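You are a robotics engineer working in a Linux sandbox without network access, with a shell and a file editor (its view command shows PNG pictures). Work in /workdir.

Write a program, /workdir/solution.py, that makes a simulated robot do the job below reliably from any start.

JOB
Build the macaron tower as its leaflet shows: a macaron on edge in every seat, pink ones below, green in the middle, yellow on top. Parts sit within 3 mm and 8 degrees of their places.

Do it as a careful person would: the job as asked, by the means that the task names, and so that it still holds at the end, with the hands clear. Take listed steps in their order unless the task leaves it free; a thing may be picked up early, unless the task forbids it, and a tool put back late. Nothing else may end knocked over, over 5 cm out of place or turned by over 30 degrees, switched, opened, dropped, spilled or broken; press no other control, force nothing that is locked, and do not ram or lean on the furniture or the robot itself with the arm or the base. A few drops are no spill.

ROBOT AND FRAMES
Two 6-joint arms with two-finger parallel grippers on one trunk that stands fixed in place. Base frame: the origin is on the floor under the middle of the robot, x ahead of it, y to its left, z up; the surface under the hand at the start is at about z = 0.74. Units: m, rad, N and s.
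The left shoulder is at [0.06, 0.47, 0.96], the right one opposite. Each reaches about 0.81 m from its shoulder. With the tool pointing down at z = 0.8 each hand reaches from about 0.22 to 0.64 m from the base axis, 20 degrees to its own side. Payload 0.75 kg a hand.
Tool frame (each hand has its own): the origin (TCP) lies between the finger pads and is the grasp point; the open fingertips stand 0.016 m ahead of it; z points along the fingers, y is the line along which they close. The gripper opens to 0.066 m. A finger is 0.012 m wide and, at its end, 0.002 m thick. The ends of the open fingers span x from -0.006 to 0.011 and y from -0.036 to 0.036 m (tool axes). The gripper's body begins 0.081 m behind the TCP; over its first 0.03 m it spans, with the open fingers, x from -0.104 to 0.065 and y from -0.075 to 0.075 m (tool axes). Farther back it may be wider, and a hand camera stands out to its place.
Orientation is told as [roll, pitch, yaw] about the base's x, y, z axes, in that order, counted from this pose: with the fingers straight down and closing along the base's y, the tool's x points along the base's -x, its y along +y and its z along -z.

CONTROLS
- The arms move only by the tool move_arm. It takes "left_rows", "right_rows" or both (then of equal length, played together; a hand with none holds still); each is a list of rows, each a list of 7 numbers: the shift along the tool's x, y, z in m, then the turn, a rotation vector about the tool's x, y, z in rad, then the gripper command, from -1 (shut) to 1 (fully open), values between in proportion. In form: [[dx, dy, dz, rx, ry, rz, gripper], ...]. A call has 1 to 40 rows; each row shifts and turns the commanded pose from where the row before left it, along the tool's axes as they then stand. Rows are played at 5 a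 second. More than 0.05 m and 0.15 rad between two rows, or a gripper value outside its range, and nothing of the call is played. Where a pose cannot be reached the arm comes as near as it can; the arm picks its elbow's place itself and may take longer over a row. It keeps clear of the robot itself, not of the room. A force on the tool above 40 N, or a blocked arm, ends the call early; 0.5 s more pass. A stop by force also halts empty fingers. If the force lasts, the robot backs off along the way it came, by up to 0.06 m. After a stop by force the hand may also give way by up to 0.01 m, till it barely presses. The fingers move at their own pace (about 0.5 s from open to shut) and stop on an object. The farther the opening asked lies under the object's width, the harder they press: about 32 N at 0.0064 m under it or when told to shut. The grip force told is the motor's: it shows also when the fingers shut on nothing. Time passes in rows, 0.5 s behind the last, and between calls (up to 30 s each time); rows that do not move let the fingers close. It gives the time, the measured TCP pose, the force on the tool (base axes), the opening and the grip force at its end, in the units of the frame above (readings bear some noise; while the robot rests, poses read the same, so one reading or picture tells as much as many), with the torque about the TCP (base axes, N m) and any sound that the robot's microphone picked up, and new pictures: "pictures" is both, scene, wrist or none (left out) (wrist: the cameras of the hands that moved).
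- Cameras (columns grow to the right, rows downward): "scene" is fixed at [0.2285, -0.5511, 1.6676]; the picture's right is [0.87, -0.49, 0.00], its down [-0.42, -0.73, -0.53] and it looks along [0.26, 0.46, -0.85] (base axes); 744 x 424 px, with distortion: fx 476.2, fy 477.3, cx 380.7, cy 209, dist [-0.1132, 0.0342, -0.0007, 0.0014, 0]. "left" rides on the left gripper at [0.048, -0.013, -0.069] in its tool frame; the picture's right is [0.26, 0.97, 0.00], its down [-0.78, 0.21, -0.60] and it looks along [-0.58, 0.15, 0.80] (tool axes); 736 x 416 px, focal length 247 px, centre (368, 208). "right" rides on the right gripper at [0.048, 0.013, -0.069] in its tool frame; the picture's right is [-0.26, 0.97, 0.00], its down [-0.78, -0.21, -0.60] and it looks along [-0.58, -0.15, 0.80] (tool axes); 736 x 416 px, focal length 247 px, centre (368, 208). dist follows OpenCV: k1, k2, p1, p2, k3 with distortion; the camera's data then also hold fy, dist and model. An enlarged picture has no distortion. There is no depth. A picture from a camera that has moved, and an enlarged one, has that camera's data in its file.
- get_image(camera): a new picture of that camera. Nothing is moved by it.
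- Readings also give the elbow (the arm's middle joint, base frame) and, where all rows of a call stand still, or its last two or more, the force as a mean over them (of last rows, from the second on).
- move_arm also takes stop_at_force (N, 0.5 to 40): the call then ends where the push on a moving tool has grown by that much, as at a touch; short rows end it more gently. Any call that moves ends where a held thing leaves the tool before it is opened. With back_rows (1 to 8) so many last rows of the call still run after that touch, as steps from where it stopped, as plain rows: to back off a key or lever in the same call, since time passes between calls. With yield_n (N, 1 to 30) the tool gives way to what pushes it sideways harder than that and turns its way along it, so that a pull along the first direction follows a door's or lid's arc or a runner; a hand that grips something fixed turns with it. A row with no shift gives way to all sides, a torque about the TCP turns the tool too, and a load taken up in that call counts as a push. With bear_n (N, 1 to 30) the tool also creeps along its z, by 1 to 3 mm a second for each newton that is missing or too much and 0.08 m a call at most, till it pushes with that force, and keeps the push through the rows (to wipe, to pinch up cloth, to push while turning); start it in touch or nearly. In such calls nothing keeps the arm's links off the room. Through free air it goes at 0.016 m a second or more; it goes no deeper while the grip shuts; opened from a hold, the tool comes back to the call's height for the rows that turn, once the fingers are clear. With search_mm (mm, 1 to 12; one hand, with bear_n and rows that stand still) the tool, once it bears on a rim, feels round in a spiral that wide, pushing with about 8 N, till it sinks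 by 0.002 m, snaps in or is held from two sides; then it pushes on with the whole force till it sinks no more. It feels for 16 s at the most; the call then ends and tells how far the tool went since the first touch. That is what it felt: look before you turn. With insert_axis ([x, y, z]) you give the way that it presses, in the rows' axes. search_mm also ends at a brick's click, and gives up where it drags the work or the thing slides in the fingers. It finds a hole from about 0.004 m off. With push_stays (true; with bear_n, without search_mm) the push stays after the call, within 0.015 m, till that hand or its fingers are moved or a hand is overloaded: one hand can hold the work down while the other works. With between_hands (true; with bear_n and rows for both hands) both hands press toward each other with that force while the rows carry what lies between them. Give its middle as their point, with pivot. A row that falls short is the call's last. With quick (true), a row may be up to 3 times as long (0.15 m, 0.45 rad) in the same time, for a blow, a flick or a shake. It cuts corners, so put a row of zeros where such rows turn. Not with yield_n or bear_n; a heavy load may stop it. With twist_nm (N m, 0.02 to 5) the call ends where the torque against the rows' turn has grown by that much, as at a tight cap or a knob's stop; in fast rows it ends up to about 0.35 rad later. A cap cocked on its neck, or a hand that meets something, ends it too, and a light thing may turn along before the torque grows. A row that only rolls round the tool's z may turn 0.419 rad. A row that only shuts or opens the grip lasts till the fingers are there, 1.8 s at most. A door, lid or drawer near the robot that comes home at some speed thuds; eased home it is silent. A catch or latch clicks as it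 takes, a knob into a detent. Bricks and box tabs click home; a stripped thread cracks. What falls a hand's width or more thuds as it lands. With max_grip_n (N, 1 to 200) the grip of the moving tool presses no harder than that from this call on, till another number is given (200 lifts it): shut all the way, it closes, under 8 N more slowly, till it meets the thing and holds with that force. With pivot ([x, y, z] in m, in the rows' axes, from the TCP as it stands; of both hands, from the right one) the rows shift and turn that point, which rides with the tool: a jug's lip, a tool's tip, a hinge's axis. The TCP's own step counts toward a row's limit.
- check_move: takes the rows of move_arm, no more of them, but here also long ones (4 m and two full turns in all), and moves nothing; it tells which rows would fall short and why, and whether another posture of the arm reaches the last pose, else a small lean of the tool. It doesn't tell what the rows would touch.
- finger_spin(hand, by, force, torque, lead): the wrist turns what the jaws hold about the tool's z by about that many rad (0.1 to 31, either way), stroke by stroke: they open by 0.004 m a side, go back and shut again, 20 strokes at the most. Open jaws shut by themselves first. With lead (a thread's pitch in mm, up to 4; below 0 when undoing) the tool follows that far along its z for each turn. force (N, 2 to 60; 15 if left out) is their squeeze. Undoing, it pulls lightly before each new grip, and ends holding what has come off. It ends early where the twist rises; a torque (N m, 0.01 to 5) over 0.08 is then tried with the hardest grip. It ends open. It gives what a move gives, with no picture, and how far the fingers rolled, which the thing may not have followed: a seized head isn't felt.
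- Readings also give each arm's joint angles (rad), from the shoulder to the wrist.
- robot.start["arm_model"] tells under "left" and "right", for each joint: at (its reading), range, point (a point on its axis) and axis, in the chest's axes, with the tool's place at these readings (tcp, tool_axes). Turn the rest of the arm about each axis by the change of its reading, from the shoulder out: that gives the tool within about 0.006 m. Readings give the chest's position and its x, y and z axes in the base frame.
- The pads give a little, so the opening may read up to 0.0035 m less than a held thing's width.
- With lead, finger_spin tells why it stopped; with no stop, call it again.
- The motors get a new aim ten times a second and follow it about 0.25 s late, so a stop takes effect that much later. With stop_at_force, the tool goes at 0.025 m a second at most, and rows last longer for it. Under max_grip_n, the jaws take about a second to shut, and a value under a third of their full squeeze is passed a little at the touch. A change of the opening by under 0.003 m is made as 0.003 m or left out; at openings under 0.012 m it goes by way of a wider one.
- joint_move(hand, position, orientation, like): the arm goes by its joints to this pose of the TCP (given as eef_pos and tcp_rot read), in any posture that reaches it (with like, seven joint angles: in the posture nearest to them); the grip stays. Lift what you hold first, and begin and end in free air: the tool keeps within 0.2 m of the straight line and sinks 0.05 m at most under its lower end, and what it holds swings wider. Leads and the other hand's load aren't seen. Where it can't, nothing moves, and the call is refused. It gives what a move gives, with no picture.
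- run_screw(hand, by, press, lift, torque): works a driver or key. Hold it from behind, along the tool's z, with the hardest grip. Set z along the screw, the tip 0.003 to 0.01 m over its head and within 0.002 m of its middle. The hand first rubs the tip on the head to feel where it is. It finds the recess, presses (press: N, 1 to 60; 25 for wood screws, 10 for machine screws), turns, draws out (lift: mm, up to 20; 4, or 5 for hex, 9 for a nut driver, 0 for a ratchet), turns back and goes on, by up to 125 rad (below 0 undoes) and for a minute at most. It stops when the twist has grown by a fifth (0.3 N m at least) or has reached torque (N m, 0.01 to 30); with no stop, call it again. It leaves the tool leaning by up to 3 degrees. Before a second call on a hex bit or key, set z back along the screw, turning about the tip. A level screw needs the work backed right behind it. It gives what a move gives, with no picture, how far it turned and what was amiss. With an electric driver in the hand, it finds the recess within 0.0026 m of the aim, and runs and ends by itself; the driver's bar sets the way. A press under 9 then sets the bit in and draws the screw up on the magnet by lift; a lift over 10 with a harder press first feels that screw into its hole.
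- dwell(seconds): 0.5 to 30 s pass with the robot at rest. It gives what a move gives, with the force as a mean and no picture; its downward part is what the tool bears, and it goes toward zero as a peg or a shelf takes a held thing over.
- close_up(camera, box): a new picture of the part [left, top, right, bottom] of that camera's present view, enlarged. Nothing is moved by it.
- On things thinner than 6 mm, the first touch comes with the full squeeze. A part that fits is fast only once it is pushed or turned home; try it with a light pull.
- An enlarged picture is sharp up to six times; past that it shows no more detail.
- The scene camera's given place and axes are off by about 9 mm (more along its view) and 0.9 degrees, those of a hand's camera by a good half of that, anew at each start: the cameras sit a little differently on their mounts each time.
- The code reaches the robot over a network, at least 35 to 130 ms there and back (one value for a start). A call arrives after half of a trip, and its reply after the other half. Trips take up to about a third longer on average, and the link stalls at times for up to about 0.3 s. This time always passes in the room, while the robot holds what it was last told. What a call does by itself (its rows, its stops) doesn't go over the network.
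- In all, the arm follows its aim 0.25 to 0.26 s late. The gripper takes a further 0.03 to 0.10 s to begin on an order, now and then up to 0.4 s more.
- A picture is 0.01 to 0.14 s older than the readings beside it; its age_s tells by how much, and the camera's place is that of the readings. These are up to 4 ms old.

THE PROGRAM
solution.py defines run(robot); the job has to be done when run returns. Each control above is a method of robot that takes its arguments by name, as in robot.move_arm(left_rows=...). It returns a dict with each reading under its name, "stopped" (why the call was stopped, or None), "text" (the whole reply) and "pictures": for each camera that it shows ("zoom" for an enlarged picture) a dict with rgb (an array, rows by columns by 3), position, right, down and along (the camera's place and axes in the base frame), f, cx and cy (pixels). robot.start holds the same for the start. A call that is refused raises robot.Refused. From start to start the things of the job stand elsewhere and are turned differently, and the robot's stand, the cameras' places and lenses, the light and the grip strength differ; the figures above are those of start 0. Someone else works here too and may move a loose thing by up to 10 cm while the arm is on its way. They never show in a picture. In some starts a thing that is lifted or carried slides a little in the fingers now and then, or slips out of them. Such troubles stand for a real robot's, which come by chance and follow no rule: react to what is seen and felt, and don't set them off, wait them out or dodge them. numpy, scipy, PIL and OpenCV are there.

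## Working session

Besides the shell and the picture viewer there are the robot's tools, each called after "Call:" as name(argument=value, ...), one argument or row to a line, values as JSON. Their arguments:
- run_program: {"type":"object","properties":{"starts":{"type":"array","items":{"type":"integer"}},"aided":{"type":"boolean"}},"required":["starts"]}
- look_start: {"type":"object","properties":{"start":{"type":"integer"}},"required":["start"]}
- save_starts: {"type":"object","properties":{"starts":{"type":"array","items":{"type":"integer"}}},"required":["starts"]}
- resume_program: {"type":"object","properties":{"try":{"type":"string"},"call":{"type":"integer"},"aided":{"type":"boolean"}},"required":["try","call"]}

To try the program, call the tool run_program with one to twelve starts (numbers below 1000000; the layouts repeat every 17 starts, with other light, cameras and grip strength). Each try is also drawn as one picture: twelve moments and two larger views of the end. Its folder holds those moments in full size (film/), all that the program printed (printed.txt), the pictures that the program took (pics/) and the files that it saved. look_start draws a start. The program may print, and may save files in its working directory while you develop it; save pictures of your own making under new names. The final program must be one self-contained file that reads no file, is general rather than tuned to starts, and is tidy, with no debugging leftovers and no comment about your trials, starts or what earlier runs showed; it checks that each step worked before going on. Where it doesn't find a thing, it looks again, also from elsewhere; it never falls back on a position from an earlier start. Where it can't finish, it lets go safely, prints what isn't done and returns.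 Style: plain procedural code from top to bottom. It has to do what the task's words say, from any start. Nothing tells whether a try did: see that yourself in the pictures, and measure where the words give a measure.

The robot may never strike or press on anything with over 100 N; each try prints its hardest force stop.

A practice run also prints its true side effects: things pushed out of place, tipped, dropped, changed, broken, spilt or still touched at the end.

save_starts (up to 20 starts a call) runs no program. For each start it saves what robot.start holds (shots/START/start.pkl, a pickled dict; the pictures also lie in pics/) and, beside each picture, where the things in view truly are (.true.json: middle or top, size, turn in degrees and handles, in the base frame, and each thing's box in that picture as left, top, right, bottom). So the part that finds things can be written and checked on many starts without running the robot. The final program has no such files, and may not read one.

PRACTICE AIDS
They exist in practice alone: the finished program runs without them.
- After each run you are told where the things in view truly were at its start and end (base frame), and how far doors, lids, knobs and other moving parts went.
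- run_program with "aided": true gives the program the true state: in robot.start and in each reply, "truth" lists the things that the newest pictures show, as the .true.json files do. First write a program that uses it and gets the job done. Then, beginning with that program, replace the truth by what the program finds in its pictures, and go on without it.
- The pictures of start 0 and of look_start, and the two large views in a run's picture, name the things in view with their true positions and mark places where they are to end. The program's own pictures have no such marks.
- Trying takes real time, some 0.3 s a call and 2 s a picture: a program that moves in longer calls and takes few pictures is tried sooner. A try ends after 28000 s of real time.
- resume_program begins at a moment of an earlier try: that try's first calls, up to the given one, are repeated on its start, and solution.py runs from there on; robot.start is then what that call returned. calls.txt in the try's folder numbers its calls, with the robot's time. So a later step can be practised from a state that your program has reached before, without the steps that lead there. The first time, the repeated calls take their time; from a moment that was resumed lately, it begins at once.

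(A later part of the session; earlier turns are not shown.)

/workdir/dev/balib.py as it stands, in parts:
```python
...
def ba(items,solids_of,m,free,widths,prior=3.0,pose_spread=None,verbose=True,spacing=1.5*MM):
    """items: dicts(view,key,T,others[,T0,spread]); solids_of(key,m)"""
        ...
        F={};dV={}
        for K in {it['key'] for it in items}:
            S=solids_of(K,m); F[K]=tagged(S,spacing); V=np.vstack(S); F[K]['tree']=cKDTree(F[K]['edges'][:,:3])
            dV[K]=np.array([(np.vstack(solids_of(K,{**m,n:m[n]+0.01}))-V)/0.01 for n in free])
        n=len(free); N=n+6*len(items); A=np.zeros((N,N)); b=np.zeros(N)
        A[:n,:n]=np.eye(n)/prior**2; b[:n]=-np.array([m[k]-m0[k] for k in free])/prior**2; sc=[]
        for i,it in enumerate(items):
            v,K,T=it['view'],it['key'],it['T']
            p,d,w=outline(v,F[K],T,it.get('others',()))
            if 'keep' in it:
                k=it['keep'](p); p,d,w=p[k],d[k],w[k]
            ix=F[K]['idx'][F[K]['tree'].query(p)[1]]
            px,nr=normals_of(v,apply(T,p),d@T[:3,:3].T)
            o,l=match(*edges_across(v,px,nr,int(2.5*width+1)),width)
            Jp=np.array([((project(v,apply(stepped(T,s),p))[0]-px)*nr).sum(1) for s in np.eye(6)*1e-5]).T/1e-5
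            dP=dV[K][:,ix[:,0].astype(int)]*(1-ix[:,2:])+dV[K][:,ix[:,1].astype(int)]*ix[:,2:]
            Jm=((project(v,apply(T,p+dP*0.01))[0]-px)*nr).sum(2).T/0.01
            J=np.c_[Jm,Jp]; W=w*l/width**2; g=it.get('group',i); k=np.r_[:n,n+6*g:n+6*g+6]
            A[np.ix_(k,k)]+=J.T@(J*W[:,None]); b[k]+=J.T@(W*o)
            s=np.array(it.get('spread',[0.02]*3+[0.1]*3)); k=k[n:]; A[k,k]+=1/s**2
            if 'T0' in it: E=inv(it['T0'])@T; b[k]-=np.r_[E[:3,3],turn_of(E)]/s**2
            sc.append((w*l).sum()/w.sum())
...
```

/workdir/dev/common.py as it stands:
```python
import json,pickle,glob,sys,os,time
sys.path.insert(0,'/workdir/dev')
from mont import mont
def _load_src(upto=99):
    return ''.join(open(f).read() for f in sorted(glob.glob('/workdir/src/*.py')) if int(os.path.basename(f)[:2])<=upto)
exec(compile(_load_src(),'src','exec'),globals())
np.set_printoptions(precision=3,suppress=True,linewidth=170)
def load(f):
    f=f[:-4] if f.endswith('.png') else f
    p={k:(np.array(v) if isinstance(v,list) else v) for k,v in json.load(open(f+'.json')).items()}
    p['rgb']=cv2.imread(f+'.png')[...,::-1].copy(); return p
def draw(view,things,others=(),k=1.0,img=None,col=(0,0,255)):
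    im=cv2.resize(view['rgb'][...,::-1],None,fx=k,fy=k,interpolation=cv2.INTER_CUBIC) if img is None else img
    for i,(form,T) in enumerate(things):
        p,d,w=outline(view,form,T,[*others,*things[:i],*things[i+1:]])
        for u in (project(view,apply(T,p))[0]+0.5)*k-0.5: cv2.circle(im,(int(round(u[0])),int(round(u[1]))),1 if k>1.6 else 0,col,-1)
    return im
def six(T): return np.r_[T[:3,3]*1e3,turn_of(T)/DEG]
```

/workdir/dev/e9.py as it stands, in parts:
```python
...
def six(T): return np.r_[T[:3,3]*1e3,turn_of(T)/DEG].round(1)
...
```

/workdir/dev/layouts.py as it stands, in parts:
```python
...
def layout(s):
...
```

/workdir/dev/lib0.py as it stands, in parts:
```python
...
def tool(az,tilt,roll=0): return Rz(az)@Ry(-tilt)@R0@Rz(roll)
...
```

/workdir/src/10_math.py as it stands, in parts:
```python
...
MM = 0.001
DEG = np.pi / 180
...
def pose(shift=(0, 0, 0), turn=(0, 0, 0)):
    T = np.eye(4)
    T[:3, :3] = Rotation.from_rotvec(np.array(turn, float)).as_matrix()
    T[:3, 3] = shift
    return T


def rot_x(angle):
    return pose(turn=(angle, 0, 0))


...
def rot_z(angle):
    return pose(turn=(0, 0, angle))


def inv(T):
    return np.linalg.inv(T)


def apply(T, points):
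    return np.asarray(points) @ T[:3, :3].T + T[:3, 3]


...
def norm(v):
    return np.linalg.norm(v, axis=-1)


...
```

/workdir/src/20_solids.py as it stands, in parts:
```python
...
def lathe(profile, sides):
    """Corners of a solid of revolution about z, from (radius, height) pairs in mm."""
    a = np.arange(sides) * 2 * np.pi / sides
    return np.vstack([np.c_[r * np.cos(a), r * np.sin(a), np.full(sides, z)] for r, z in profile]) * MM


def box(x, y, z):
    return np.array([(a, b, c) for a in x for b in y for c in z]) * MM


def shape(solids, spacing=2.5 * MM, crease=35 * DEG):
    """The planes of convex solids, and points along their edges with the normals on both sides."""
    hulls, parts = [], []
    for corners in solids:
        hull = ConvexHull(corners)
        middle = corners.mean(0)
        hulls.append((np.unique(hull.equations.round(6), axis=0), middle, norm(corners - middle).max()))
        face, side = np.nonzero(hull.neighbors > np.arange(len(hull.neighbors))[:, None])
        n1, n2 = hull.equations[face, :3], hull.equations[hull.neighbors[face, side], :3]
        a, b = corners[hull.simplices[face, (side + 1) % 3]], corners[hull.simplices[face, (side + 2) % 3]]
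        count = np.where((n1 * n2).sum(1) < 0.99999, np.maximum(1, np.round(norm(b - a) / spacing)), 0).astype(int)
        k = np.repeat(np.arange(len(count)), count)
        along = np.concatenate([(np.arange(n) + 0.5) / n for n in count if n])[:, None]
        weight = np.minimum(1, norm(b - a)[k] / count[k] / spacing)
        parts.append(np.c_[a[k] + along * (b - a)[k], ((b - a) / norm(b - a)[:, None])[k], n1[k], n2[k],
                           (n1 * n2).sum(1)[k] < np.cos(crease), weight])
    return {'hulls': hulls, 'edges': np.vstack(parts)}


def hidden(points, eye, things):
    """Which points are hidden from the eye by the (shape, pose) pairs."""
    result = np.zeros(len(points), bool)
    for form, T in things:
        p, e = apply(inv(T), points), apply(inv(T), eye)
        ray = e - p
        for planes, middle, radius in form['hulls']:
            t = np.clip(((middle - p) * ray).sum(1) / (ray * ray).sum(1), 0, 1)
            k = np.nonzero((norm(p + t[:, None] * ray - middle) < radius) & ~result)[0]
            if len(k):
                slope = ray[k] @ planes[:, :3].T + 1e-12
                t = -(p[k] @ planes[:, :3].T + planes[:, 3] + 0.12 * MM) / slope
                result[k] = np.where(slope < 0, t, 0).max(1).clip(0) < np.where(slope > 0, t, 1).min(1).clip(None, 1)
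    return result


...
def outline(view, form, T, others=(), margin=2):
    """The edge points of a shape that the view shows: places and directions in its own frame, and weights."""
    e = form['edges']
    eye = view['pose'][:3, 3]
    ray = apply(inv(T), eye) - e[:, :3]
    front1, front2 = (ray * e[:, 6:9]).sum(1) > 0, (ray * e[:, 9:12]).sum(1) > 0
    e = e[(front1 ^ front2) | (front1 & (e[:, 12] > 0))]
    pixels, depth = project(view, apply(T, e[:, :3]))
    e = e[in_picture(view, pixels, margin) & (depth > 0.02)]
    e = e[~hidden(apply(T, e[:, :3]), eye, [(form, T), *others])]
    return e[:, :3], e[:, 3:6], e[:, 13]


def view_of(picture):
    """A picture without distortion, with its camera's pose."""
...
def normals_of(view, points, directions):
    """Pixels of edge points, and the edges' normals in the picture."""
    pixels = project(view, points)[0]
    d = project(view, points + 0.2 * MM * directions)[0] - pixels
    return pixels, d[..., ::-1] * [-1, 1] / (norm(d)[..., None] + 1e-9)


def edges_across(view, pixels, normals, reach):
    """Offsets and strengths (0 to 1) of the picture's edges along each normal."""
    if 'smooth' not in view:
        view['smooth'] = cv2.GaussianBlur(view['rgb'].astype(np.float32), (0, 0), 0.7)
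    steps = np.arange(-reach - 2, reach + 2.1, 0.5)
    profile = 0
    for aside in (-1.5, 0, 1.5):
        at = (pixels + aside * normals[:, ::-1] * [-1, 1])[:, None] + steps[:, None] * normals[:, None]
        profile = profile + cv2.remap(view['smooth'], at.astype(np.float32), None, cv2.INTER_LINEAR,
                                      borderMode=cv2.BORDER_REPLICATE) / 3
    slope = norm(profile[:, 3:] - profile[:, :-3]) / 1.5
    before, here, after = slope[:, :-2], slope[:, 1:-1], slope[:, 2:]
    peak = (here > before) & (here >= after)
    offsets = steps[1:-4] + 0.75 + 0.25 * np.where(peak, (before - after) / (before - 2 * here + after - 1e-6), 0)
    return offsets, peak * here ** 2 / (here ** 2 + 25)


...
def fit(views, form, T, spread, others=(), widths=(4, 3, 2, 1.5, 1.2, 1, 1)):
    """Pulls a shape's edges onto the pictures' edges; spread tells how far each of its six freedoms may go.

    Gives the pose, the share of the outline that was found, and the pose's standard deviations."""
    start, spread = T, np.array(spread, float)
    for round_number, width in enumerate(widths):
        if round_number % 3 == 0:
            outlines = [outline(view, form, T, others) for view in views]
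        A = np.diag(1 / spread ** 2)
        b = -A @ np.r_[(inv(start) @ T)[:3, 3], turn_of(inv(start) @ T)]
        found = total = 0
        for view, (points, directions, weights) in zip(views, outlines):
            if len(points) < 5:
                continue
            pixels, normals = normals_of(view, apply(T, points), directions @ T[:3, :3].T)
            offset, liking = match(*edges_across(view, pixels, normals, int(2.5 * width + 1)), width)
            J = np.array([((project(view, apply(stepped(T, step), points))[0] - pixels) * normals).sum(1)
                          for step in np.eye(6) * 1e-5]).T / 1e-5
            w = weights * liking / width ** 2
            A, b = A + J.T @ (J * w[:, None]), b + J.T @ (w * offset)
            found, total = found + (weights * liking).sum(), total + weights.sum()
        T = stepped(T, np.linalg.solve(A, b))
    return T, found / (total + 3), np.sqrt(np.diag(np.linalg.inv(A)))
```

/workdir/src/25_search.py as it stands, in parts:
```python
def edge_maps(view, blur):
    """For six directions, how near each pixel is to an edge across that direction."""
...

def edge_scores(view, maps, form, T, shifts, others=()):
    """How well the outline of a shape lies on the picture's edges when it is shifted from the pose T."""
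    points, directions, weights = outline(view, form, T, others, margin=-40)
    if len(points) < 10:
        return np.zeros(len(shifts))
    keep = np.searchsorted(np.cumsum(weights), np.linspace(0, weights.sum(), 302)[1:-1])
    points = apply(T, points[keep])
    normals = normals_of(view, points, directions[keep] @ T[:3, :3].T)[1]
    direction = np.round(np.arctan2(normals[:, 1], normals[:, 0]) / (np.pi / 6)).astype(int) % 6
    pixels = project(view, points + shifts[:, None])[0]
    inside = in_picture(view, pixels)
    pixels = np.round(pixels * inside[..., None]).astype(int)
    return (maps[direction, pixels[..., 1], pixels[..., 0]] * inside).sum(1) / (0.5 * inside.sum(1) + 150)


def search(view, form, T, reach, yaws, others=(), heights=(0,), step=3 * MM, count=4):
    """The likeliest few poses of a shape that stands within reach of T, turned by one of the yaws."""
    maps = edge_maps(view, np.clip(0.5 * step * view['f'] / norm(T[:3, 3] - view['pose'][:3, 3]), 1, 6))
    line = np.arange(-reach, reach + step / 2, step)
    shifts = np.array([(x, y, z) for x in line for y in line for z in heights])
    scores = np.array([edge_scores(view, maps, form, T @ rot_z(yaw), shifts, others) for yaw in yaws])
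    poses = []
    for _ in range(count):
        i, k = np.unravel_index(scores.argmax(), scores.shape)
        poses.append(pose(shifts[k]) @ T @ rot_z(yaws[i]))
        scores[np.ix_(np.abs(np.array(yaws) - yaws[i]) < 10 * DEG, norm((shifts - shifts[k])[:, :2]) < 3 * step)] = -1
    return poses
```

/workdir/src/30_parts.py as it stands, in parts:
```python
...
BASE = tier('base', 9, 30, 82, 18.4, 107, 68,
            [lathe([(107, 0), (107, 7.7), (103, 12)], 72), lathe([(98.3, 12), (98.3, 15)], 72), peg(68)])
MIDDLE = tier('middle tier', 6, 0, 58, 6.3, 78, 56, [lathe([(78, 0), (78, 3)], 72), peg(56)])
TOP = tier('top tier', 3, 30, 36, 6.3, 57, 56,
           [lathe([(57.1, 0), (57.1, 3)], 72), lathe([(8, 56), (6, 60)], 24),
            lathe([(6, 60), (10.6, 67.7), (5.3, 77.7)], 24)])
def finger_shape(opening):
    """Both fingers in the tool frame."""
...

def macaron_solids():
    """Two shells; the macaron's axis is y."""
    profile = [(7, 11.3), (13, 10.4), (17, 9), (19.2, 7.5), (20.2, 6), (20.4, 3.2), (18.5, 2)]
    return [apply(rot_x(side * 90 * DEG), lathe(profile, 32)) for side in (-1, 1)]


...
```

View /tmp/m.png

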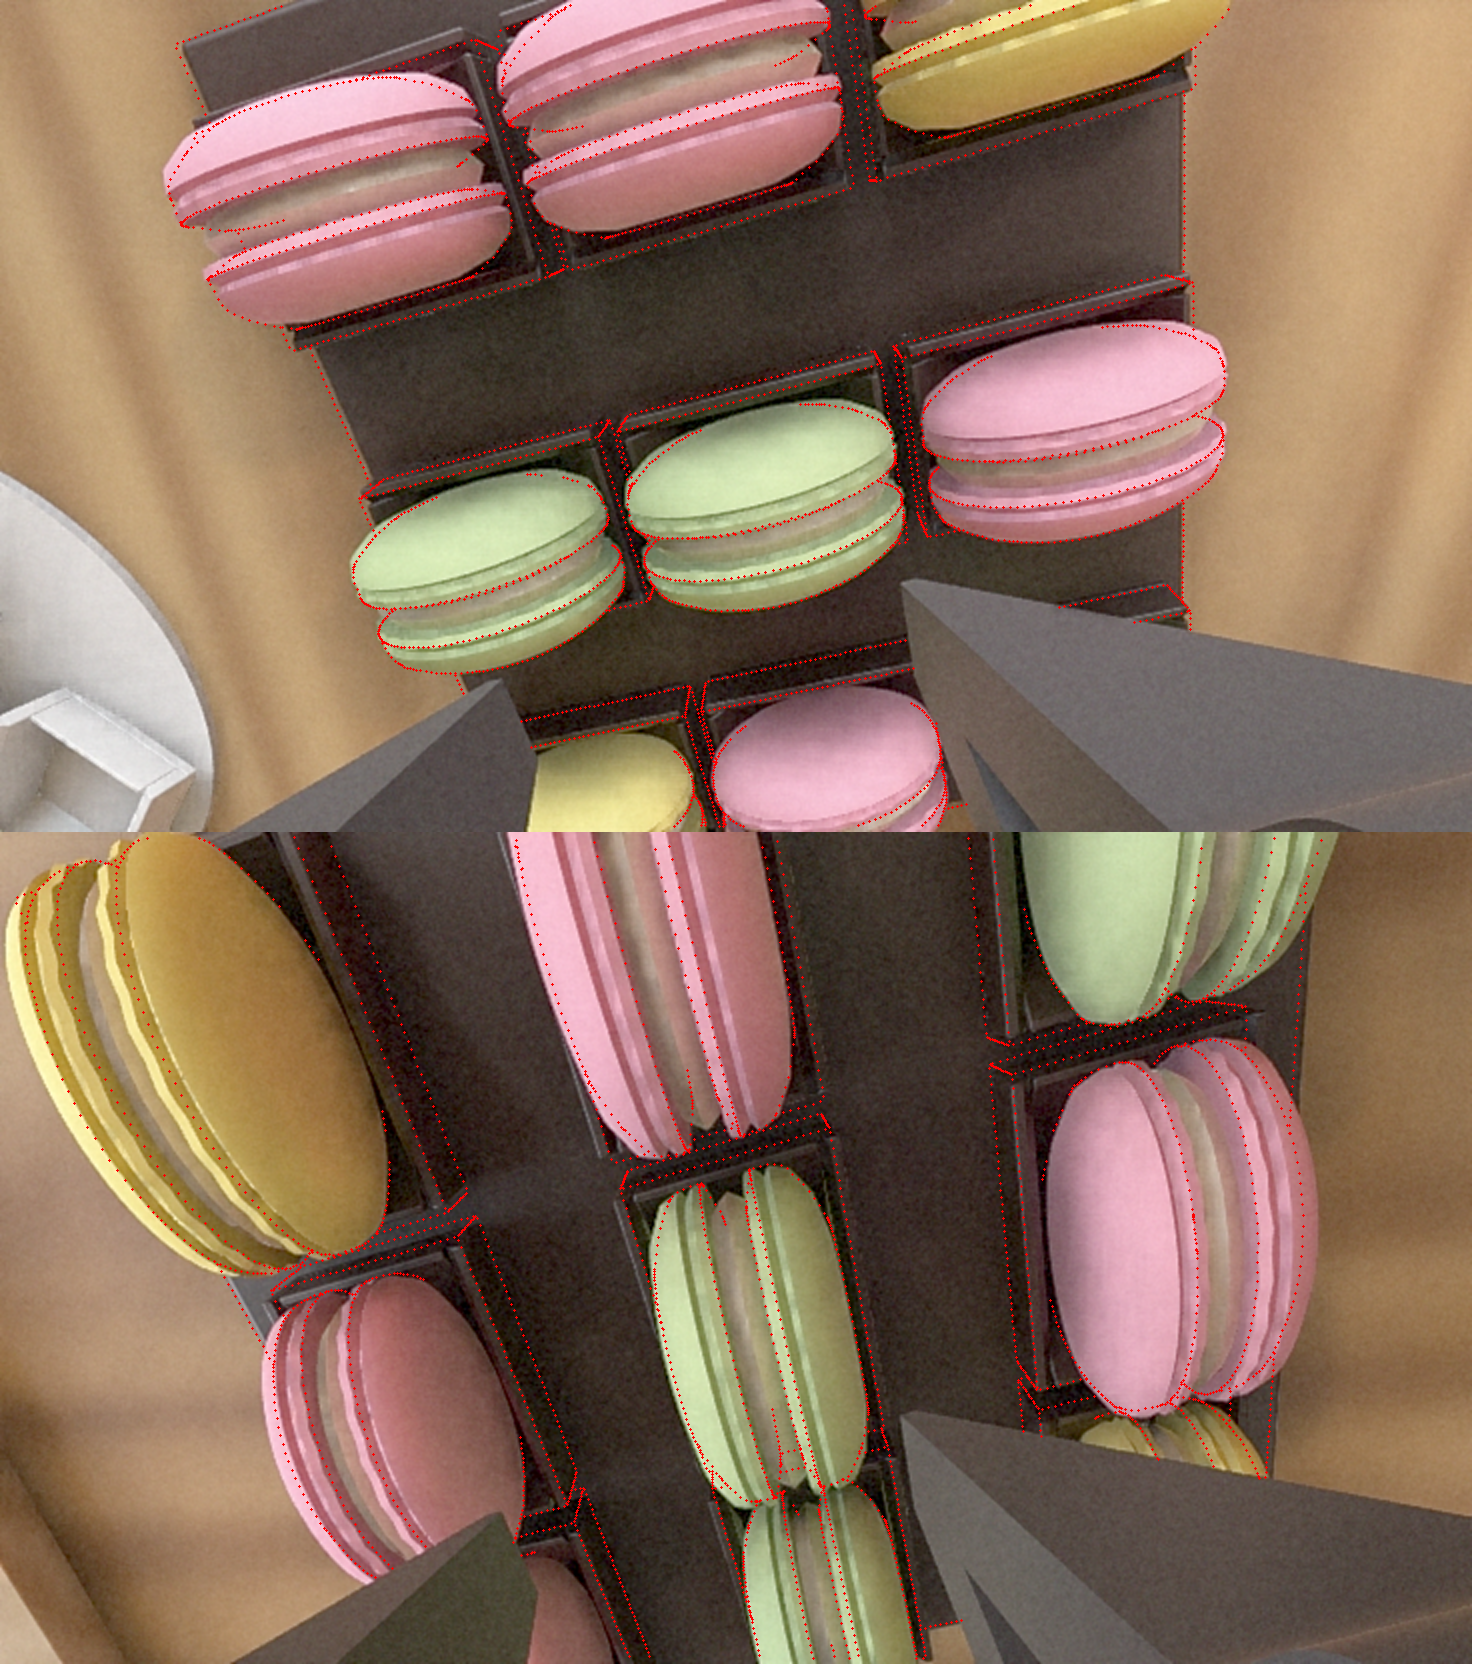

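```bash
cd /workdir/dev && sed -i 's|return offsets, peak \* here \*\* 2 / (here \*\* 2 + 25)|return offsets, peak * here ** 2 / (here ** 2 + view.get("contrast", 5) ** 2)|' ../src/20_solids.py && cat > ba5.py <<'EOF'
from balib import *
L=pickle.load(open('/workdir/runs/013_start4/log.pkl','rb'))
M0=dict(z0=11.3,z1=10.4,z2=9,r3=19.2,r4=20.2,z4=6,r5=20.4,z5=3.2,px=45.8,py=51.9,hx=71,hy=78,hz=4,zc=27.5,lx=22.3,ly=14.5,lz=17)
def mac(m):
    pr=[(7,m['z0']),(13,m['z1']),(17,m['z2']),(m['r3'],7.5),(m['r4'],m['z4']),(m['r5'],m['z5'])]
    return [apply(rot_x(np.pi/2),lathe(pr+[(r,-z) for r,z in pr],32))]
def tray(K,m):
    out=[box((-m['hx'],m['hx']),(-m['hy'],m['hy']),(0,m['hz']))]
    for i in (-1,0,1):
        for j in (-1,0,1):
            o=np.array([i*m['px'],j*m['py'],0])*MM
            out+=[s+o+[0,0,m['zc']*MM] for s in mac(m)]
            out.append(box((-m['lx'],m['lx']),(-m['ly'],m['ly']),(m['hz'],m['lz']))+o)
    return out
W=pose((0.4375,-0.265,0.74))@rot_z(10*DEG)
F=shape(tray(0,M0)); items=[]
for i,l in enumerate(L[:13]):
    v=view_of(l['pic']); v['contrast']=25; tool=v['pose']@inv(l['given'])@l['bias']; v['pose']=tool@l['mount']; oth=[(finger_shape(l['opening']),tool)]
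    if l['tag'].startswith('zoom'): c=[W]
    else: c=search(v,F,W,0.015,np.arange(-4,5,4)*DEG,oth,heights=(-0.008,0,0.008),count=2)
    r=max([fit([v],F,C,[0.02]*3+[0.1]*3,oth,widths=(10,8,6,5,4,3,2,1.5)) for C in c],key=lambda r:r[1]); print(l['tag'],six(inv(W)@r[0]),r[1])
    items.append(dict(view=v,key=0,T=r[0],others=oth))
m=ba(items,tray,M0,'z1 z2 r3 r4 z4 r5 hx hy hz lx ly lz'.split(),(6,5,4,3,3,2,2,1.5,1.5,1,1),prior=1.0)
F=shape(tray(0,m),1*MM)
cv2.imwrite('/tmp/m.png',np.vstack([draw({**items[i]['view'],'rgb':(255*(items[i]['view']['rgb']/255.)**0.6).astype(np.uint8)},[(F,items[i]['T'])],items[i]['others'],k=2) for i in (3,9)]))
print(L[0]['pic'].keys(),[(k,v) for k,v in L[0]['pic'].items() if k!='rgb'])
EOF
time python3 ba5.py
```

```text
rack0 [-6.802 -2.445  1.002  0.602  3.429 -3.816] 0.3305579071083387
zoom0 [-0.141 -0.343 -0.219  1.481 -0.094  0.051] 0.2605248999520244
rack1 [-4.148  4.578  2.457  2.922  0.163 -0.569] 0.32345549901016857
zoom1 [ 1.22   0.244  0.502  2.553 -2.536 -0.304] 0.18037304320671946
rack2 [-0.73  -2.113  0.249  0.196  0.396  0.796] 0.3227482638996069
zoom2 [-0.119  0.651  0.883 -0.215 -1.354  1.078] 0.18864895570895812
rack3 [-7.227 -6.549 -2.441  2.232  4.131 -1.526] 0.296542426839432
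zoom3 [ 0.216  0.456 -0.944  1.046  1.265 -0.322] 0.20205599253129297
rack4 [-4.82   5.625  0.777  0.939  0.652  0.43 ] 0.3013833186299339
zoom4 [-0.604 -0.467  0.576  1.496  0.918  0.253] 0.2315965303959453
hover [ 0.501 -3.272  0.362 -0.581  0.087  0.058] 0.28643018866569836
check [ 0.494 -1.369  0.113 -0.55  -0.674 -0.103] 0.30439095535498895
grasp [ 0.487 -0.72   0.654  0.266  0.423 -0.162] 0.27044472525000884
6 0.472 | 5 0.47 | 4 0.434 | 3 0.404 | 3 0.409 | 2 0.349 | 2 0.357 | 1.5 0.317 | 1.5 0.32 | 1 0.261 | 1 0.283 | 
{'z0': 11.3, 'z1': 11.28, 'z2': 10.03, 'r3': 20.41, 'r4': 20.81, 'z4': 5.31, 'r5': 20.4, 'z5': 3.2, 'px': 45.8, 'py': 51.9, 'hx': 71.49, 'hy': 78.91, 'hz': 4.0, 'zc': 27.5, 'lx': 22.59, 'ly': 10.83, 'lz': 15.64}
dict_keys(['position', 'right', 'down', 'along', 'f', 'cx', 'cy', 'age_s', 'rgb']) [('position', array([ 0.386, -0.259,  0.93 ])), ('right', array([0.091, 0.996, 0.01 ])), ('down', array([ 0.8  , -0.079,  0.594])), ('along', array([ 0.593, -0.046, -0.804])), ('f', 247.3), ('cx', 368.0), ('cy', 208.0), ('age_s', 0.045)]
real	0m9.030s
user	0m9.061s
sys	0m0.347s
```

View /tmp/m.png

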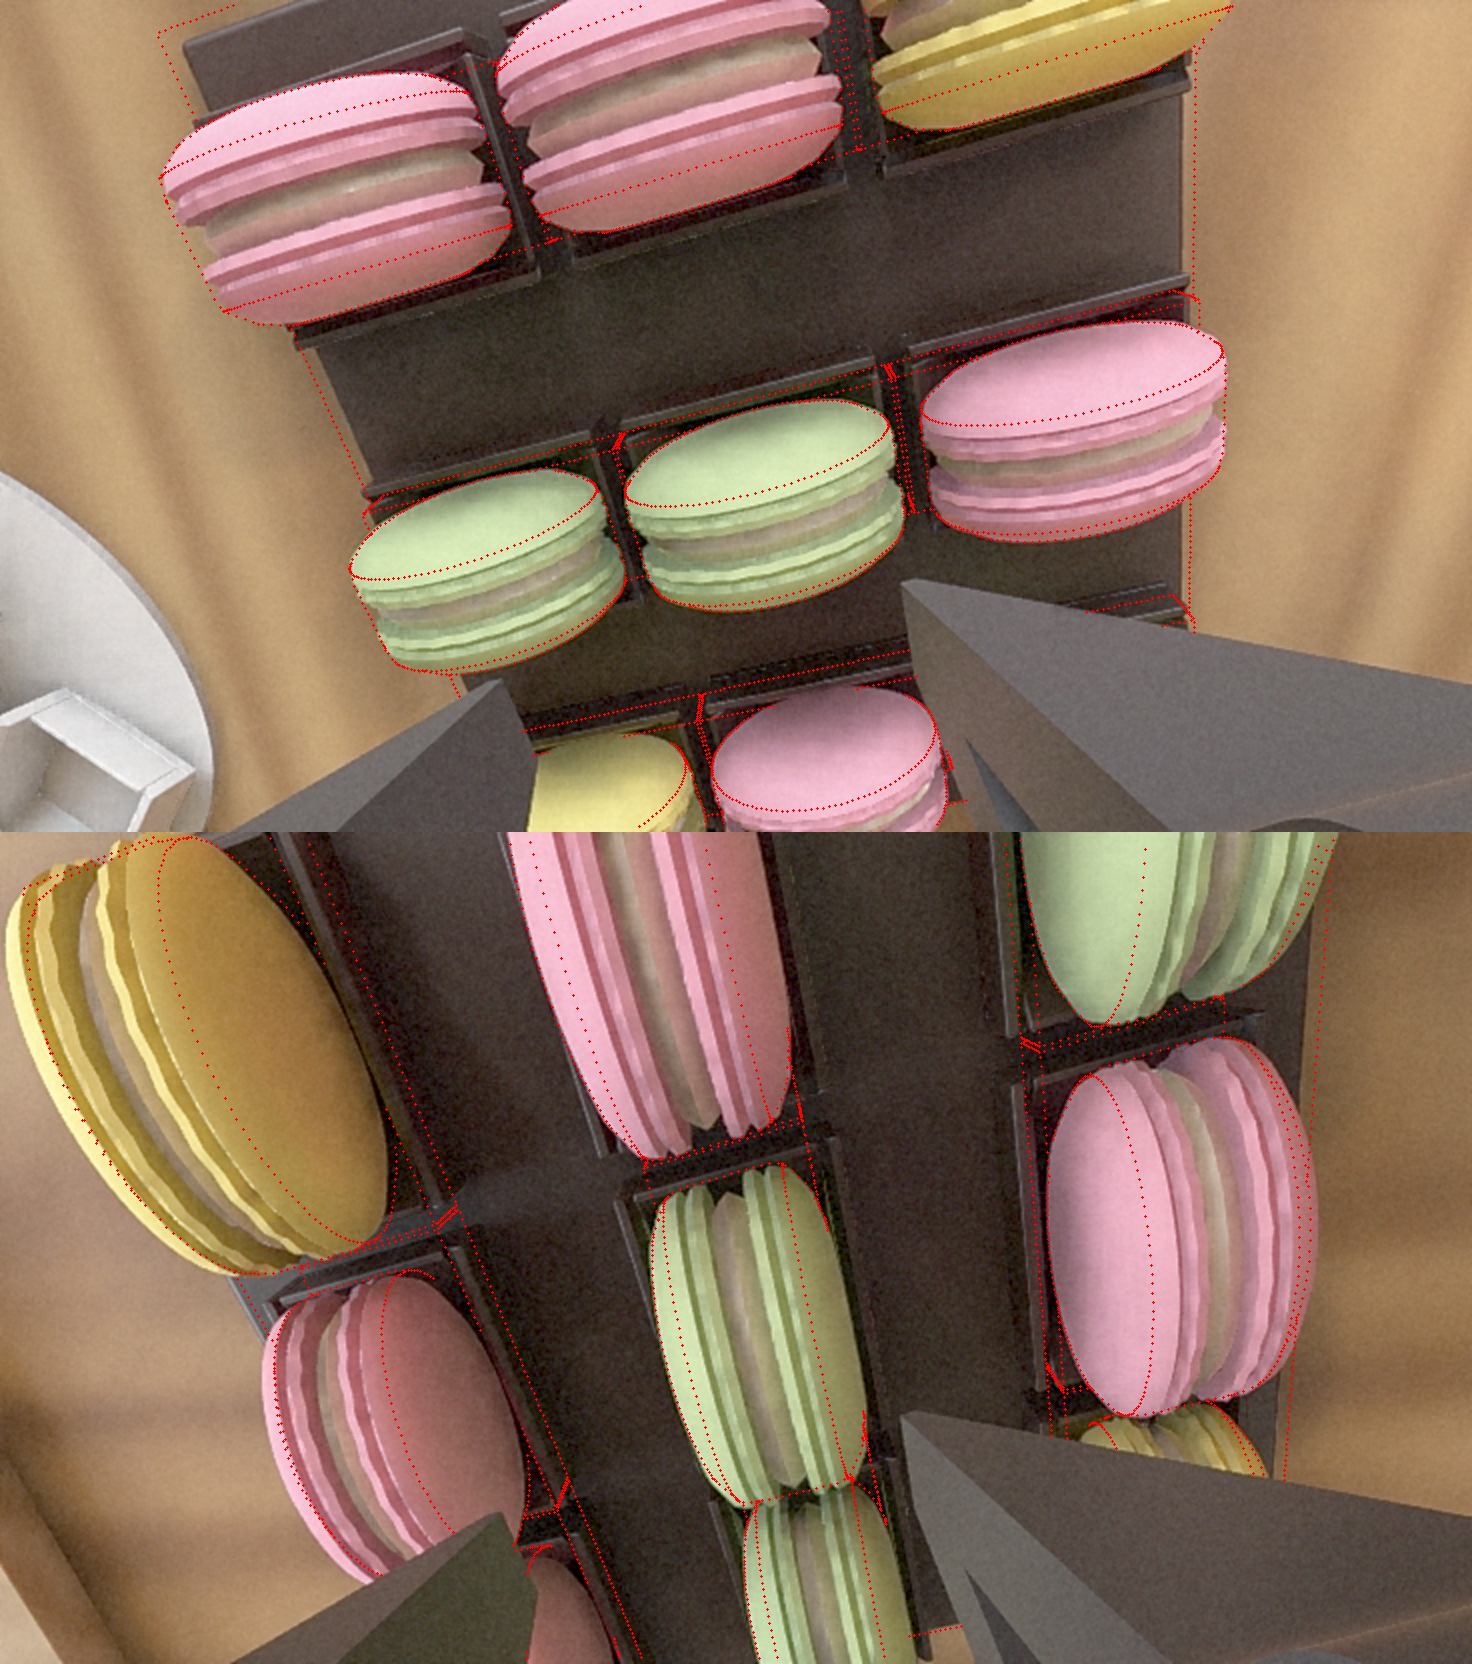

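```bash
cd /workdir/dev && cat > ba6.py <<'EOF'
from balib import *
import balib
L=pickle.load(open('/workdir/runs/013_start4/log.pkl','rb'))
def keepf(p): return np.ones(len(p),bool)
M0=dict(z0=11.4,z1=11,z2=9.6,r3=19.6,r4=20.5,z4=5.8,r5=20.5,z5=3.2,px=45.8,py=51.9,hx=70,hy=78,hz=4,zc=27.5)
for k in range(9): M0.update({'dx%d'%k:0,'dy%d'%k:0,'dz%d'%k:0,'t%d'%k:0})
def mac(m):
    pr=[(7,m['z0']),(13,m['z1']),(17,m['z2']),(m['r3'],7.5),(m['r4'],m['z4']),(m['r5'],m['z5'])]
    return apply(rot_x(np.pi/2),lathe(pr+[(r,-z) for r,z in pr],32))
def tray(K,m):
    out=[box((-m['hx'],m['hx']),(-m['hy'],m['hy']),(0,m['hz']))]; k=0
    for i in (-1,0,1):
        for j in (-1,0,1):
            o=np.array([i*m['px']+m['dx%d'%k],j*m['py']+m['dy%d'%k],m['zc']+m['dz%d'%k]])*MM
            out.append(apply(rot_x(m['t%d'%k]*2*DEG),mac(m))+o); k+=1
    return out
POCK=shape([box((i*45.8-22,i*45.8+22),(j*51.9+s*12.5,j*51.9+s*14.3),(4,17)) for i in (-1,0,1) for j in (-1,0,1) for s in (-1,1)])
W=pose((0.4375,-0.265,0.74))@rot_z(10*DEG)
F=shape(tray(0,M0),crease=80*DEG); items=[]
t0=balib.tagged; balib.tagged=lambda S,sp:t0(S,sp,80*DEG)
for i,l in enumerate(L[:13]):
    v=view_of(l['pic']); v['contrast']=20; tool=v['pose']@inv(l['given'])@l['bias']; v['pose']=tool@l['mount']; oth=[(finger_shape(l['opening']),tool)]
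    if l['tag'].startswith('zoom'): c=[W]
    else: c=search(v,F,W,0.015,np.arange(-4,5,4)*DEG,oth,heights=(-0.008,0,0.008),count=2)
    r=max([fit([v],F,C,[0.02]*3+[0.1]*3,oth+[(POCK,C)],widths=(10,8,6,5,4,3,2,1.5)) for C in c],key=lambda r:r[1]); print(l['tag'],six(inv(W)@r[0]),r[1])
    items.append(dict(view=v,key=0,T=r[0],others=oth+[(POCK,r[0])]))
m=ba(items,tray,M0,'z1 z2 r3 r4 z4 hx hy hz'.split()+[a+str(k) for k in range(9) for a in ('dx','dy','dz','t')],(8,6,5,4,3,3,2,2,1.5,1.5,1,1),prior=1.0)
F=shape(tray(0,m),1*MM,crease=80*DEG)
cv2.imwrite('/tmp/m.png',np.vstack([draw({**items[i]['view'],'rgb':(255*(items[i]['view']['rgb']/255.)**0.6).astype(np.uint8)},[(F,items[i]['T'])],items[i]['others'],k=1.4) for i in (3,9)]))
EOF
time python3 ba6.py
```

```text
rack0 [-5.863 -1.672 -0.281  0.737  2.062 -3.805] 0.6130906913593552
zoom0 [-0.399  0.071  1.472  0.378  0.049 -0.216] 0.507470717239946
rack1 [-5.042  3.426  2.87   1.624  1.417 -0.247] 0.7055476770064463
zoom1 [ 0.185 -1.057  1.507 -0.92  -0.355 -0.201] 0.5674184775415058
rack2 [-1.527 -2.708  1.751 -0.175  0.442  0.381] 0.6680288098478223
zoom2 [-0.477 -0.198  2.368  0.059 -0.618  0.046] 0.4925149751604628
rack3 [-7.594 -7.224  0.958 -0.055  4.171 -1.583] 0.5588775402115495
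zoom3 [-0.612 -0.091  1.098 -0.77   2.357 -0.475] 0.44880439323254157
rack4 [-4.458  6.049  1.339  0.137  0.262  0.335] 0.5628512140964497
zoom4 [-0.33  -0.169  1.012  0.69   0.426  0.232] 0.4356539818368192
hover [-0.095 -1.102  2.656  0.351  0.719  0.175] 0.554177360407752
check [ 0.348 -1.246 -0.255 -0.418 -0.353 -0.334] 0.4739436573561957
grasp [ 0.26  -0.841  0.467  0.185  0.272 -0.309] 0.456082073758212
8 0.724 | 6 0.723 | 5 0.718 | 4 0.709 | 3 0.694 | 3 0.695 | 2 0.668 | 2 0.672 | 1.5 0.65 | 1.5 0.652 | 1 0.611 | 1 0.614 | 
{'z0': 11.4, 'z1': 11.08, 'z2': 9.91, 'r3': 19.96, 'r4': 20.41, 'z4': 5.63, 'r5': 20.5, 'z5': 3.2, 'px': 45.8, 'py': 51.9, 'hx': 68.67, 'hy': 76.14, 'hz': 4.33, 'zc': 27.5, 'dx0': 0.65, 'dy0': 0.37, 'dz0': -0.34, 't0': -0.25, 'dx1': 0.61, 'dy1': -0.41, 'dz1': 0.25, 't1': 0.13, 'dx2': 0.65, 'dy2': -1.1, 'dz2': -0.54, 't2': -0.17, 'dx3': 0.05, 'dy3': 0.4, 'dz3': -0.05, 't3': -0.08, 'dx4': -0.03, 'dy4': -0.43, 'dz4': 0.52, 't4': 0.07, 'dx5': 0.09, 'dy5': -1.2, 'dz5': -0.15, 't5': -0.03, 'dx6': -0.44, 'dy6': 0.34, 'dz6': -0.4, 't6': -0.03, 'dx7': -0.74, 'dy7': -0.43, 'dz7': 0.4, 't7': 0.06, 'dx8': -0.53, 'dy8': -1.18, 'dz8': -0.02, 't8': 0.37}
real	0m8.319s
user	0m12.131s
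sys	0m0.252s
```

View /tmp/m.png

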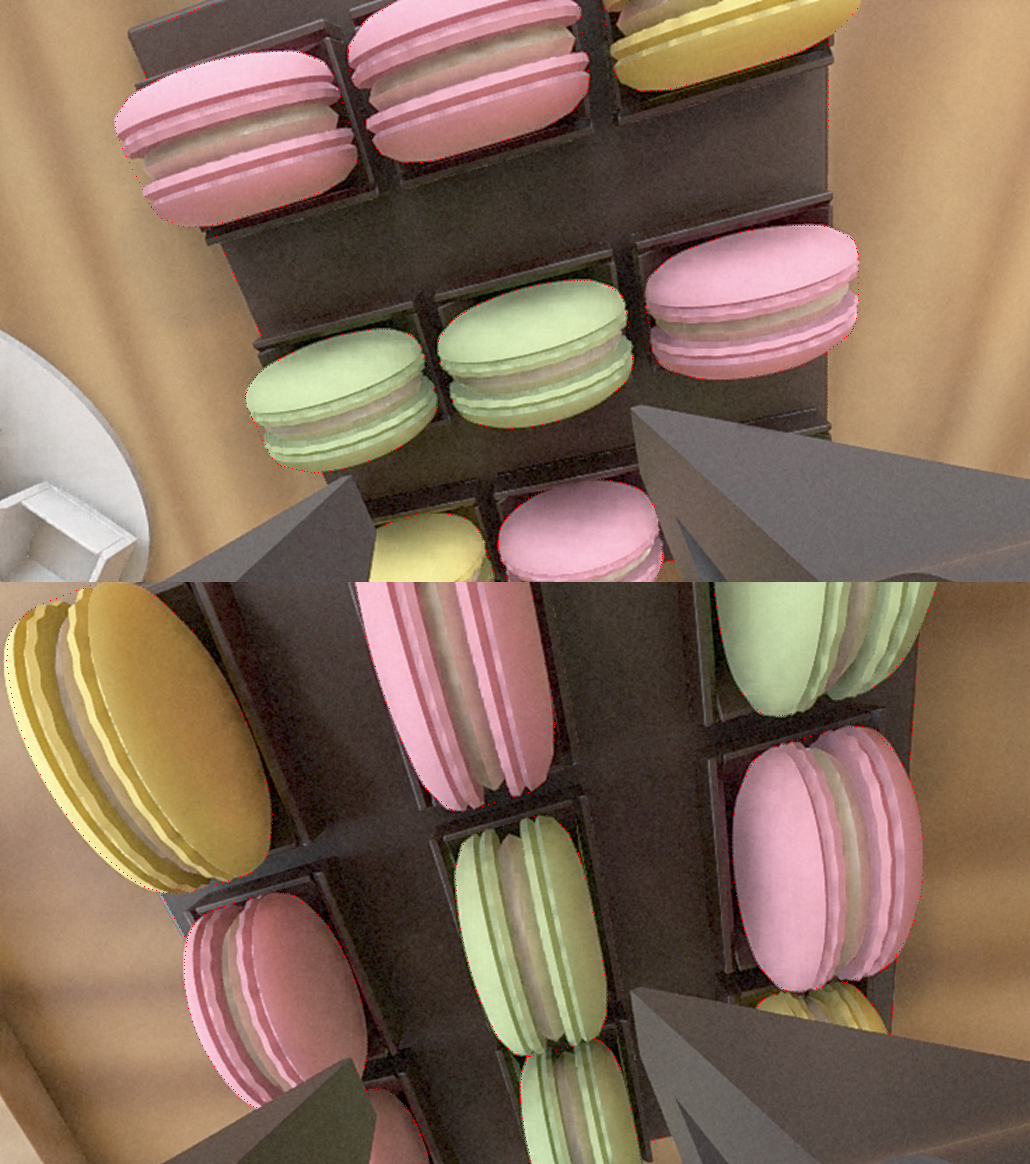

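```bash
cd /workdir
python3 - <<'EOF'
import re
s=open('src/20_solids.py').read()
a=s.index("def shape("); b=s.index("def hidden(")
s=s[:a]+'''def shape(solids, spacing=2.5 * MM, crease=35 * DEG, contrast=5):
    """The planes of convex solids, and points along their edges.

    Each edge point has its place, its direction, the normals on both sides, whether it is a crease, its weight,
    and the contrast from which an edge in a picture counts for it."""
    hulls, parts = [], []
    for corners in solids:
        hull = ConvexHull(corners)
        middle = corners.mean(0)
        hulls.append((np.unique(hull.equations.round(6), axis=0), middle, norm(corners - middle).max()))
        face, side = np.nonzero(hull.neighbors > np.arange(len(hull.neighbors))[:, None])
        n1, n2 = hull.equations[face, :3], hull.equations[hull.neighbors[face, side], :3]
        a, b = corners[hull.simplices[face, (side + 1) % 3]], corners[hull.simplices[face, (side + 2) % 3]]
        count = np.where((n1 * n2).sum(1) < 0.99999, np.maximum(1, np.round(norm(b - a) / spacing)), 0).astype(int)
        k = np.repeat(np.arange(len(count)), count)
        along = np.concatenate([(np.arange(n) + 0.5) / n for n in count if n])[:, None]
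        parts.append(np.c_[a[k] + along * (b - a)[k], ((b - a) / norm(b - a)[:, None])[k], n1[k], n2[k],
                           (n1 * n2).sum(1)[k] < np.cos(crease), np.minimum(1, norm(b - a)[k] / count[k] / spacing),
                           np.full(len(k), contrast)])
    return {'hulls': hulls, 'edges': np.vstack(parts)}


def blank(form):
    """A shape that hides what is behind it, but whose own edges are not looked for."""
    return {'hulls': form['hulls'], 'edges': form['edges'][:0]}


def joined(pieces):
    """One shape from (shape, pose) pairs."""
    hulls, edges = [], []
    for form, T in pieces:
        hulls += [(planes @ inv(T), apply(T, middle), radius) for planes, middle, radius in form['hulls']]
        e = form['edges']
        edges.append(np.hstack([apply(T, e[:, :3]), *(e[:, k:k + 3] @ T[:3, :3].T for k in (3, 6, 9)), e[:, 12:]]))
    return {'hulls': hulls, 'edges': np.vstack(edges)}


def gap_to(points, pieces, enough=0.02):
    """The least distance from the points to the (shape, pose) pairs, counted up to enough."""
    least = enough
    for form, T in pieces:
        p = apply(inv(T), points)
        for planes, middle, radius in form['hulls']:
            near = p[norm(p - middle) < radius + enough]
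            least = min(least, (near @ planes[:, :3].T + planes[:, 3]).max(1).min(initial=enough))
    return least


'''+s[b:]
s=s.replace("def hidden(points, eye, things):","def hidden(points, eye, pieces):").replace("for form, T in things:","for form, T in pieces:")
s=s.replace('''the view shows: places and directions in its own frame, and weights."""''','''the view shows."""''')
s=s.replace('''    e = e[~hidden(apply(T, e[:, :3]), eye, [(form, T), *others])]
    return e[:, :3], e[:, 3:6], e[:, 13]''','''    return e[~hidden(apply(T, e[:, :3]), eye, [(form, T), *others])]''')
s=s.replace("def edges_across(view, pixels, normals, reach):","def edges_across(view, pixels, normals, reach, contrast):").replace('view.get("contrast", 5) ** 2','contrast[:, None] ** 2')
s=s.replace('''        for view, (points, directions, weights) in zip(views, outlines):
            if len(points) < 5:
                continue
''','''        for view, edges in zip(views, outlines):
            if len(edges) < 5:
                continue
            points, directions, weights = edges[:, :3], edges[:, 3:6], edges[:, 13]
''').replace("int(2.5 * width + 1)), width)","int(2.5 * width + 1), edges[:, 14]), width)")
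open('src/20_solids.py','w').write(s)
s=open('src/25_search.py').read()
a=s.index("def edge_scores(")
s=s[:a]+'''def edge_scores(view, maps, form, T, shifts, others=()):
    """How well the outline of a shape lies on the picture's edges when it is shifted from the pose T."""
    edges = outline(view, form, T, others, margin=-40)
    if len(edges) < 10:
        return np.zeros(len(shifts))
    edges = edges[np.searchsorted(np.cumsum(edges[:, 13]), np.linspace(0, edges[:, 13].sum(), 302)[1:-1])]
    points = apply(T, edges[:, :3])
    normals = normals_of(view, points, edges[:, 3:6] @ T[:3, :3].T)[1]
    direction = np.round(np.arctan2(normals[:, 1], normals[:, 0]) / (np.pi / 6)).astype(int) % 6
    into_camera = inv(view['pose']).astype(np.float32)
    p = apply(into_camera, points.astype(np.float32)) + (shifts.astype(np.float32) @ into_camera[:3, :3].T)[:, None]
    scale = view['f'] / np.maximum(p[..., 2], 0.005)
    column, row = ((p[..., k] * scale + (view['centre'][k] + 0.5)).astype(int) for k in (0, 1))
    inside = (column > 1) & (column < maps.shape[2] - 2) & (row > 1) & (row < maps.shape[1] - 2)
    return (maps[direction, row * inside, column * inside] * inside).sum(1) / (0.5 * inside.sum(1) + 150)


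def search(view, form, T, reach, yaws, others=(), heights=(0,), step=3 * MM, count=3):
    """The likeliest few poses of a shape that stands within reach of T, turned by one of the yaws."""
    maps = edge_maps(view, np.clip(0.5 * step * view['f'] / norm(T[:3, 3] - view['pose'][:3, 3]), 1, 6))
    tiles = int(np.ceil(reach / 0.07))
    middles = (2 * np.arange(tiles) + 1 - tiles) * reach / tiles
    line = np.arange(-reach / tiles, reach / tiles + step / 2, step)
    shifts = np.array([(x, y, z) for x in line for y in line for z in heights])
    starts = [pose((x, y, 0)) @ T @ rot_z(yaw) for x in middles for y in middles for yaw in yaws]
    scores = np.array([edge_scores(view, maps, form, start, shifts, others) for start in starts])
    places = np.array([start[:3, 3] + shifts for start in starts])
    poses = []
    for _ in range(count):
        i, k = np.unravel_index(scores.argmax(), scores.shape)
        poses.append(pose(shifts[k]) @ starts[i])
        scores[norm((places - places[i, k])[..., :2]) < max(2.5 * step, reach / 10)] = -1
    return poses
'''
open('src/25_search.py','w').write(s)
s=open('src/30_parts.py').read()
a=s.index("def macaron_solids")
s=s[:a]+'''MACARON_SOLID = apply(rot_x(90 * DEG), lathe([(r, side * z) for side in (-1, 1) for r, z in (
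    (7, 11.5), (13, 11.15), (17.2, 9.9), (20.1, 7.6), (20.7, 5.7))], 32))
MACARON = shape([MACARON_SOLID], crease=90 * DEG, contrast=15)
SLOTS = [pose((x * 45.8 * MM, y * 51.9 * MM, 27.5 * MM)) for x in (-1, 0, 1) for y in (-1, 0, 1)]
SLOT_WALLS = blank(shape([box((-67.5, 67.5), (y + side * 12.5, y + side * 14.3), (4, 17))
                          for y in (-51.9, 0, 51.9) for side in (-1, 1)]))
RACK = {'name': 'rack', 'radius': 104 * MM, 'period': np.pi, 'seats': SLOTS,
        'shape': joined([(shape([box((-69.6, 69.6), (-77.2, 77.2), (0, 4.3))], contrast=10), np.eye(4)),
                         (SLOT_WALLS, np.eye(4))])}
FULL_RACK = joined([(RACK['shape'], np.eye(4))] + [(MACARON, T) for T in SLOTS])
'''
open('src/30_parts.py','w').write(s)
s=open('dev/common.py').read()
s=s.replace("p,d,w=outline(view,form,T,[*others,*things[:i],*things[i+1:]])","p=outline(view,form,T,[*others,*things[:i],*things[i+1:]])[:,:3]")
open('dev/common.py','w').write(s)
s=open('dev/balib.py').read()
s=s.replace("p,d,w=outline(v,F[K],T,it.get('others',()))","e_=outline(v,F[K],T,it.get('others',())); p,d,w=e_[:,:3],e_[:,3:6],e_[:,13]").replace("int(2.5*width+1)),width)","int(2.5*width+1),np.full(len(p),it.get('contrast',5))),width)")
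open('dev/balib.py','w').write(s)
EOF
cd dev && cat > t_scene.py <<'EOF'
from layouts import *
for s in map(int,sys.argv[1:]):
    L=layout(s); v=view_of(load(f'/workdir/shots/{s}/pics/000_scene'))
    for name,form,period,C,reach,dy in (('tower base',BASE['shape'],40,(0.55,0),0.28,10),('middle tier',MIDDLE['shape'],60,(0.55,0),0.49,15),('top tier',TOP['shape'],120,(0.55,0),0.49,20),('rack',FULL_RACK,180,(0.5,0.28),0.28,9),('rack',FULL_RACK,180,(0.5,-0.28),0.28,9)):
        t=time.time()
        c=search(v,form,pose((*C,0.74)),reach,np.arange(0,period,dy)*DEG,step=5*MM,count=4)
        r=[fit([v],form,T,[0.01,0.01,0.004,0.01,0.01,0.1],widths=(3,2,1.5,1.5,1,1)) for T in c]
        if name=='rack':
            m=np.array([m for m in L['mac'] if m[1]*C[1]>0]); ref=m[:,:2].mean(0)
        else: ref=np.array(L[name][:2])
        print(s,name[:6],'%.1fs'%(time.time()-t),'  '.join('%.2f(%3d)'%(sc,norm(T[:2,3]-ref)*1e3) for T,sc,_ in r),flush=True)
EOF
export OMP_NUM_THREADS=1 OPENBLAS_NUM_THREADS=1; (timeout 500 python3 t_scene.py 2 3 4 5 > /tmp/a.txt &  timeout 500 python3 t_scene.py 10 13 14 16 > /tmp/b.txt; wait); cat /tmp/a.txt /tmp/b.txt
```

```text
2 tower  4.0s 0.67( 42)  0.47(396)  0.47(462)  0.49(442)
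2 middle 4.9s 0.68( 55)  0.54(496)  0.43(210)  0.50(248)
2 top ti 4.5s 0.73( 37)  0.56(401)  0.51(374)  0.52(375)
2 rack 4.5s 0.58( 40)  0.46( 94)  0.41( 78)  0.38(251)
2 rack 4.3s 0.75( 20)  0.52( 75)  0.41(268)  0.56( 38)
3 tower  2.8s 0.68(  8)  0.44(401)  0.43(342)  0.44(300)
3 middle 4.5s 0.72( 14)  0.47(386)  0.55(583)  0.49(391)
3 top ti 5.7s 0.77(  2)  0.56(341)  0.58(143)  0.51(539)
3 rack 7.9s 0.64( 22)  0.47( 34)  0.34( 66)  0.35( 55)
3 rack 6.4s 0.53( 13)  0.40(284)  0.47(246)  0.44( 46)
4 tower  3.6s 0.69( 36)  0.47( 46)  0.45(365)  0.42(244)
4 middle 6.6s 0.69( 43)  0.51(374)  0.48(315)  0.47(321)
4 top ti 5.8s 0.71( 28)  0.55(426)  0.52(284)  0.50(463)
4 rack 4.3s 0.62( 20)  0.50( 63)  0.39(335)  0.22(397)
4 rack 6.5s 0.75( 23)  0.53( 74)  0.49( 43)  0.46( 33)
5 tower  3.2s 0.63( 45)  0.43(412)  0.43(364)  0.37(278)
5 middle 4.0s 0.71( 58)  0.45(482)  0.51(344)  0.52(454)
5 top ti 3.6s 0.74( 35)  0.56(480)  0.52(480)  0.49(283)
5 rack 5.0s 0.65( 37)  0.44(110)  0.42( 73)  0.17(279)
5 rack 4.6s 0.73( 34)  0.50( 83)  0.36(135)  0.38( 25)
10 tower  3.0s 0.70( 14)  0.43( 31)  0.40(333)  0.40(361)
10 middle 4.4s 0.68( 23)  0.00(840)  0.52(289)  0.48(448)
10 top ti 4.4s 0.58(250)  0.68( 16)  0.50(239)  0.56(507)
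10 rack 4.6s 0.65(  6)  0.42( 48)  0.47( 53)  0.34( 41)
10 rack 3.6s 0.77( 10)  0.55( 44)  0.57( 59)  0.47( 51)
13 tower  2.3s 0.69( 16)  0.49( 45)  0.45( 34)  0.46(262)
13 middle 4.4s 0.67(  4)  0.54(543)  0.52(767)  0.52(308)
13 top ti 5.2s 0.67( 16)  0.58(138)  0.55(362)  0.57(309)
13 rack 5.7s 0.56( 14)  0.38( 66)  0.37( 41)  0.38( 51)
13 rack 6.8s 0.57( 14)  0.43( 64)  0.47(234)  0.43( 45)
14 tower  3.5s 0.70( 21)  0.51( 44)  0.50( 23)  0.50(406)
14 middle 3.7s 0.64( 20)  0.51(354)  0.55(582)  0.46(296)
14 top ti 5.5s 0.77( 26)  0.51(280)  0.47(446)  0.59(257)
14 rack 6.6s 0.63( 24)  0.45( 43)  0.43( 71)  0.39( 34)
14 rack 5.9s 0.61( 33)  0.48( 46)  0.55(272)  0.50(258)
16 tower  2.5s 0.63( 18)  0.50(281)  0.49(296)  0.48(317)
16 middle 3.4s 0.68( 14)  0.51(312)  0.50(356)  0.54(701)
16 top ti 3.8s 0.72( 24)  0.60(169)  0.60(322)  0.61(228)
16 rack 4.4s 0.75(  5)  0.51( 39)  0.50( 49)  0.44( 59)
16 rack 4.6s 0.44( 21)  0.43( 72)  0.35(262)  0.26(244)
```

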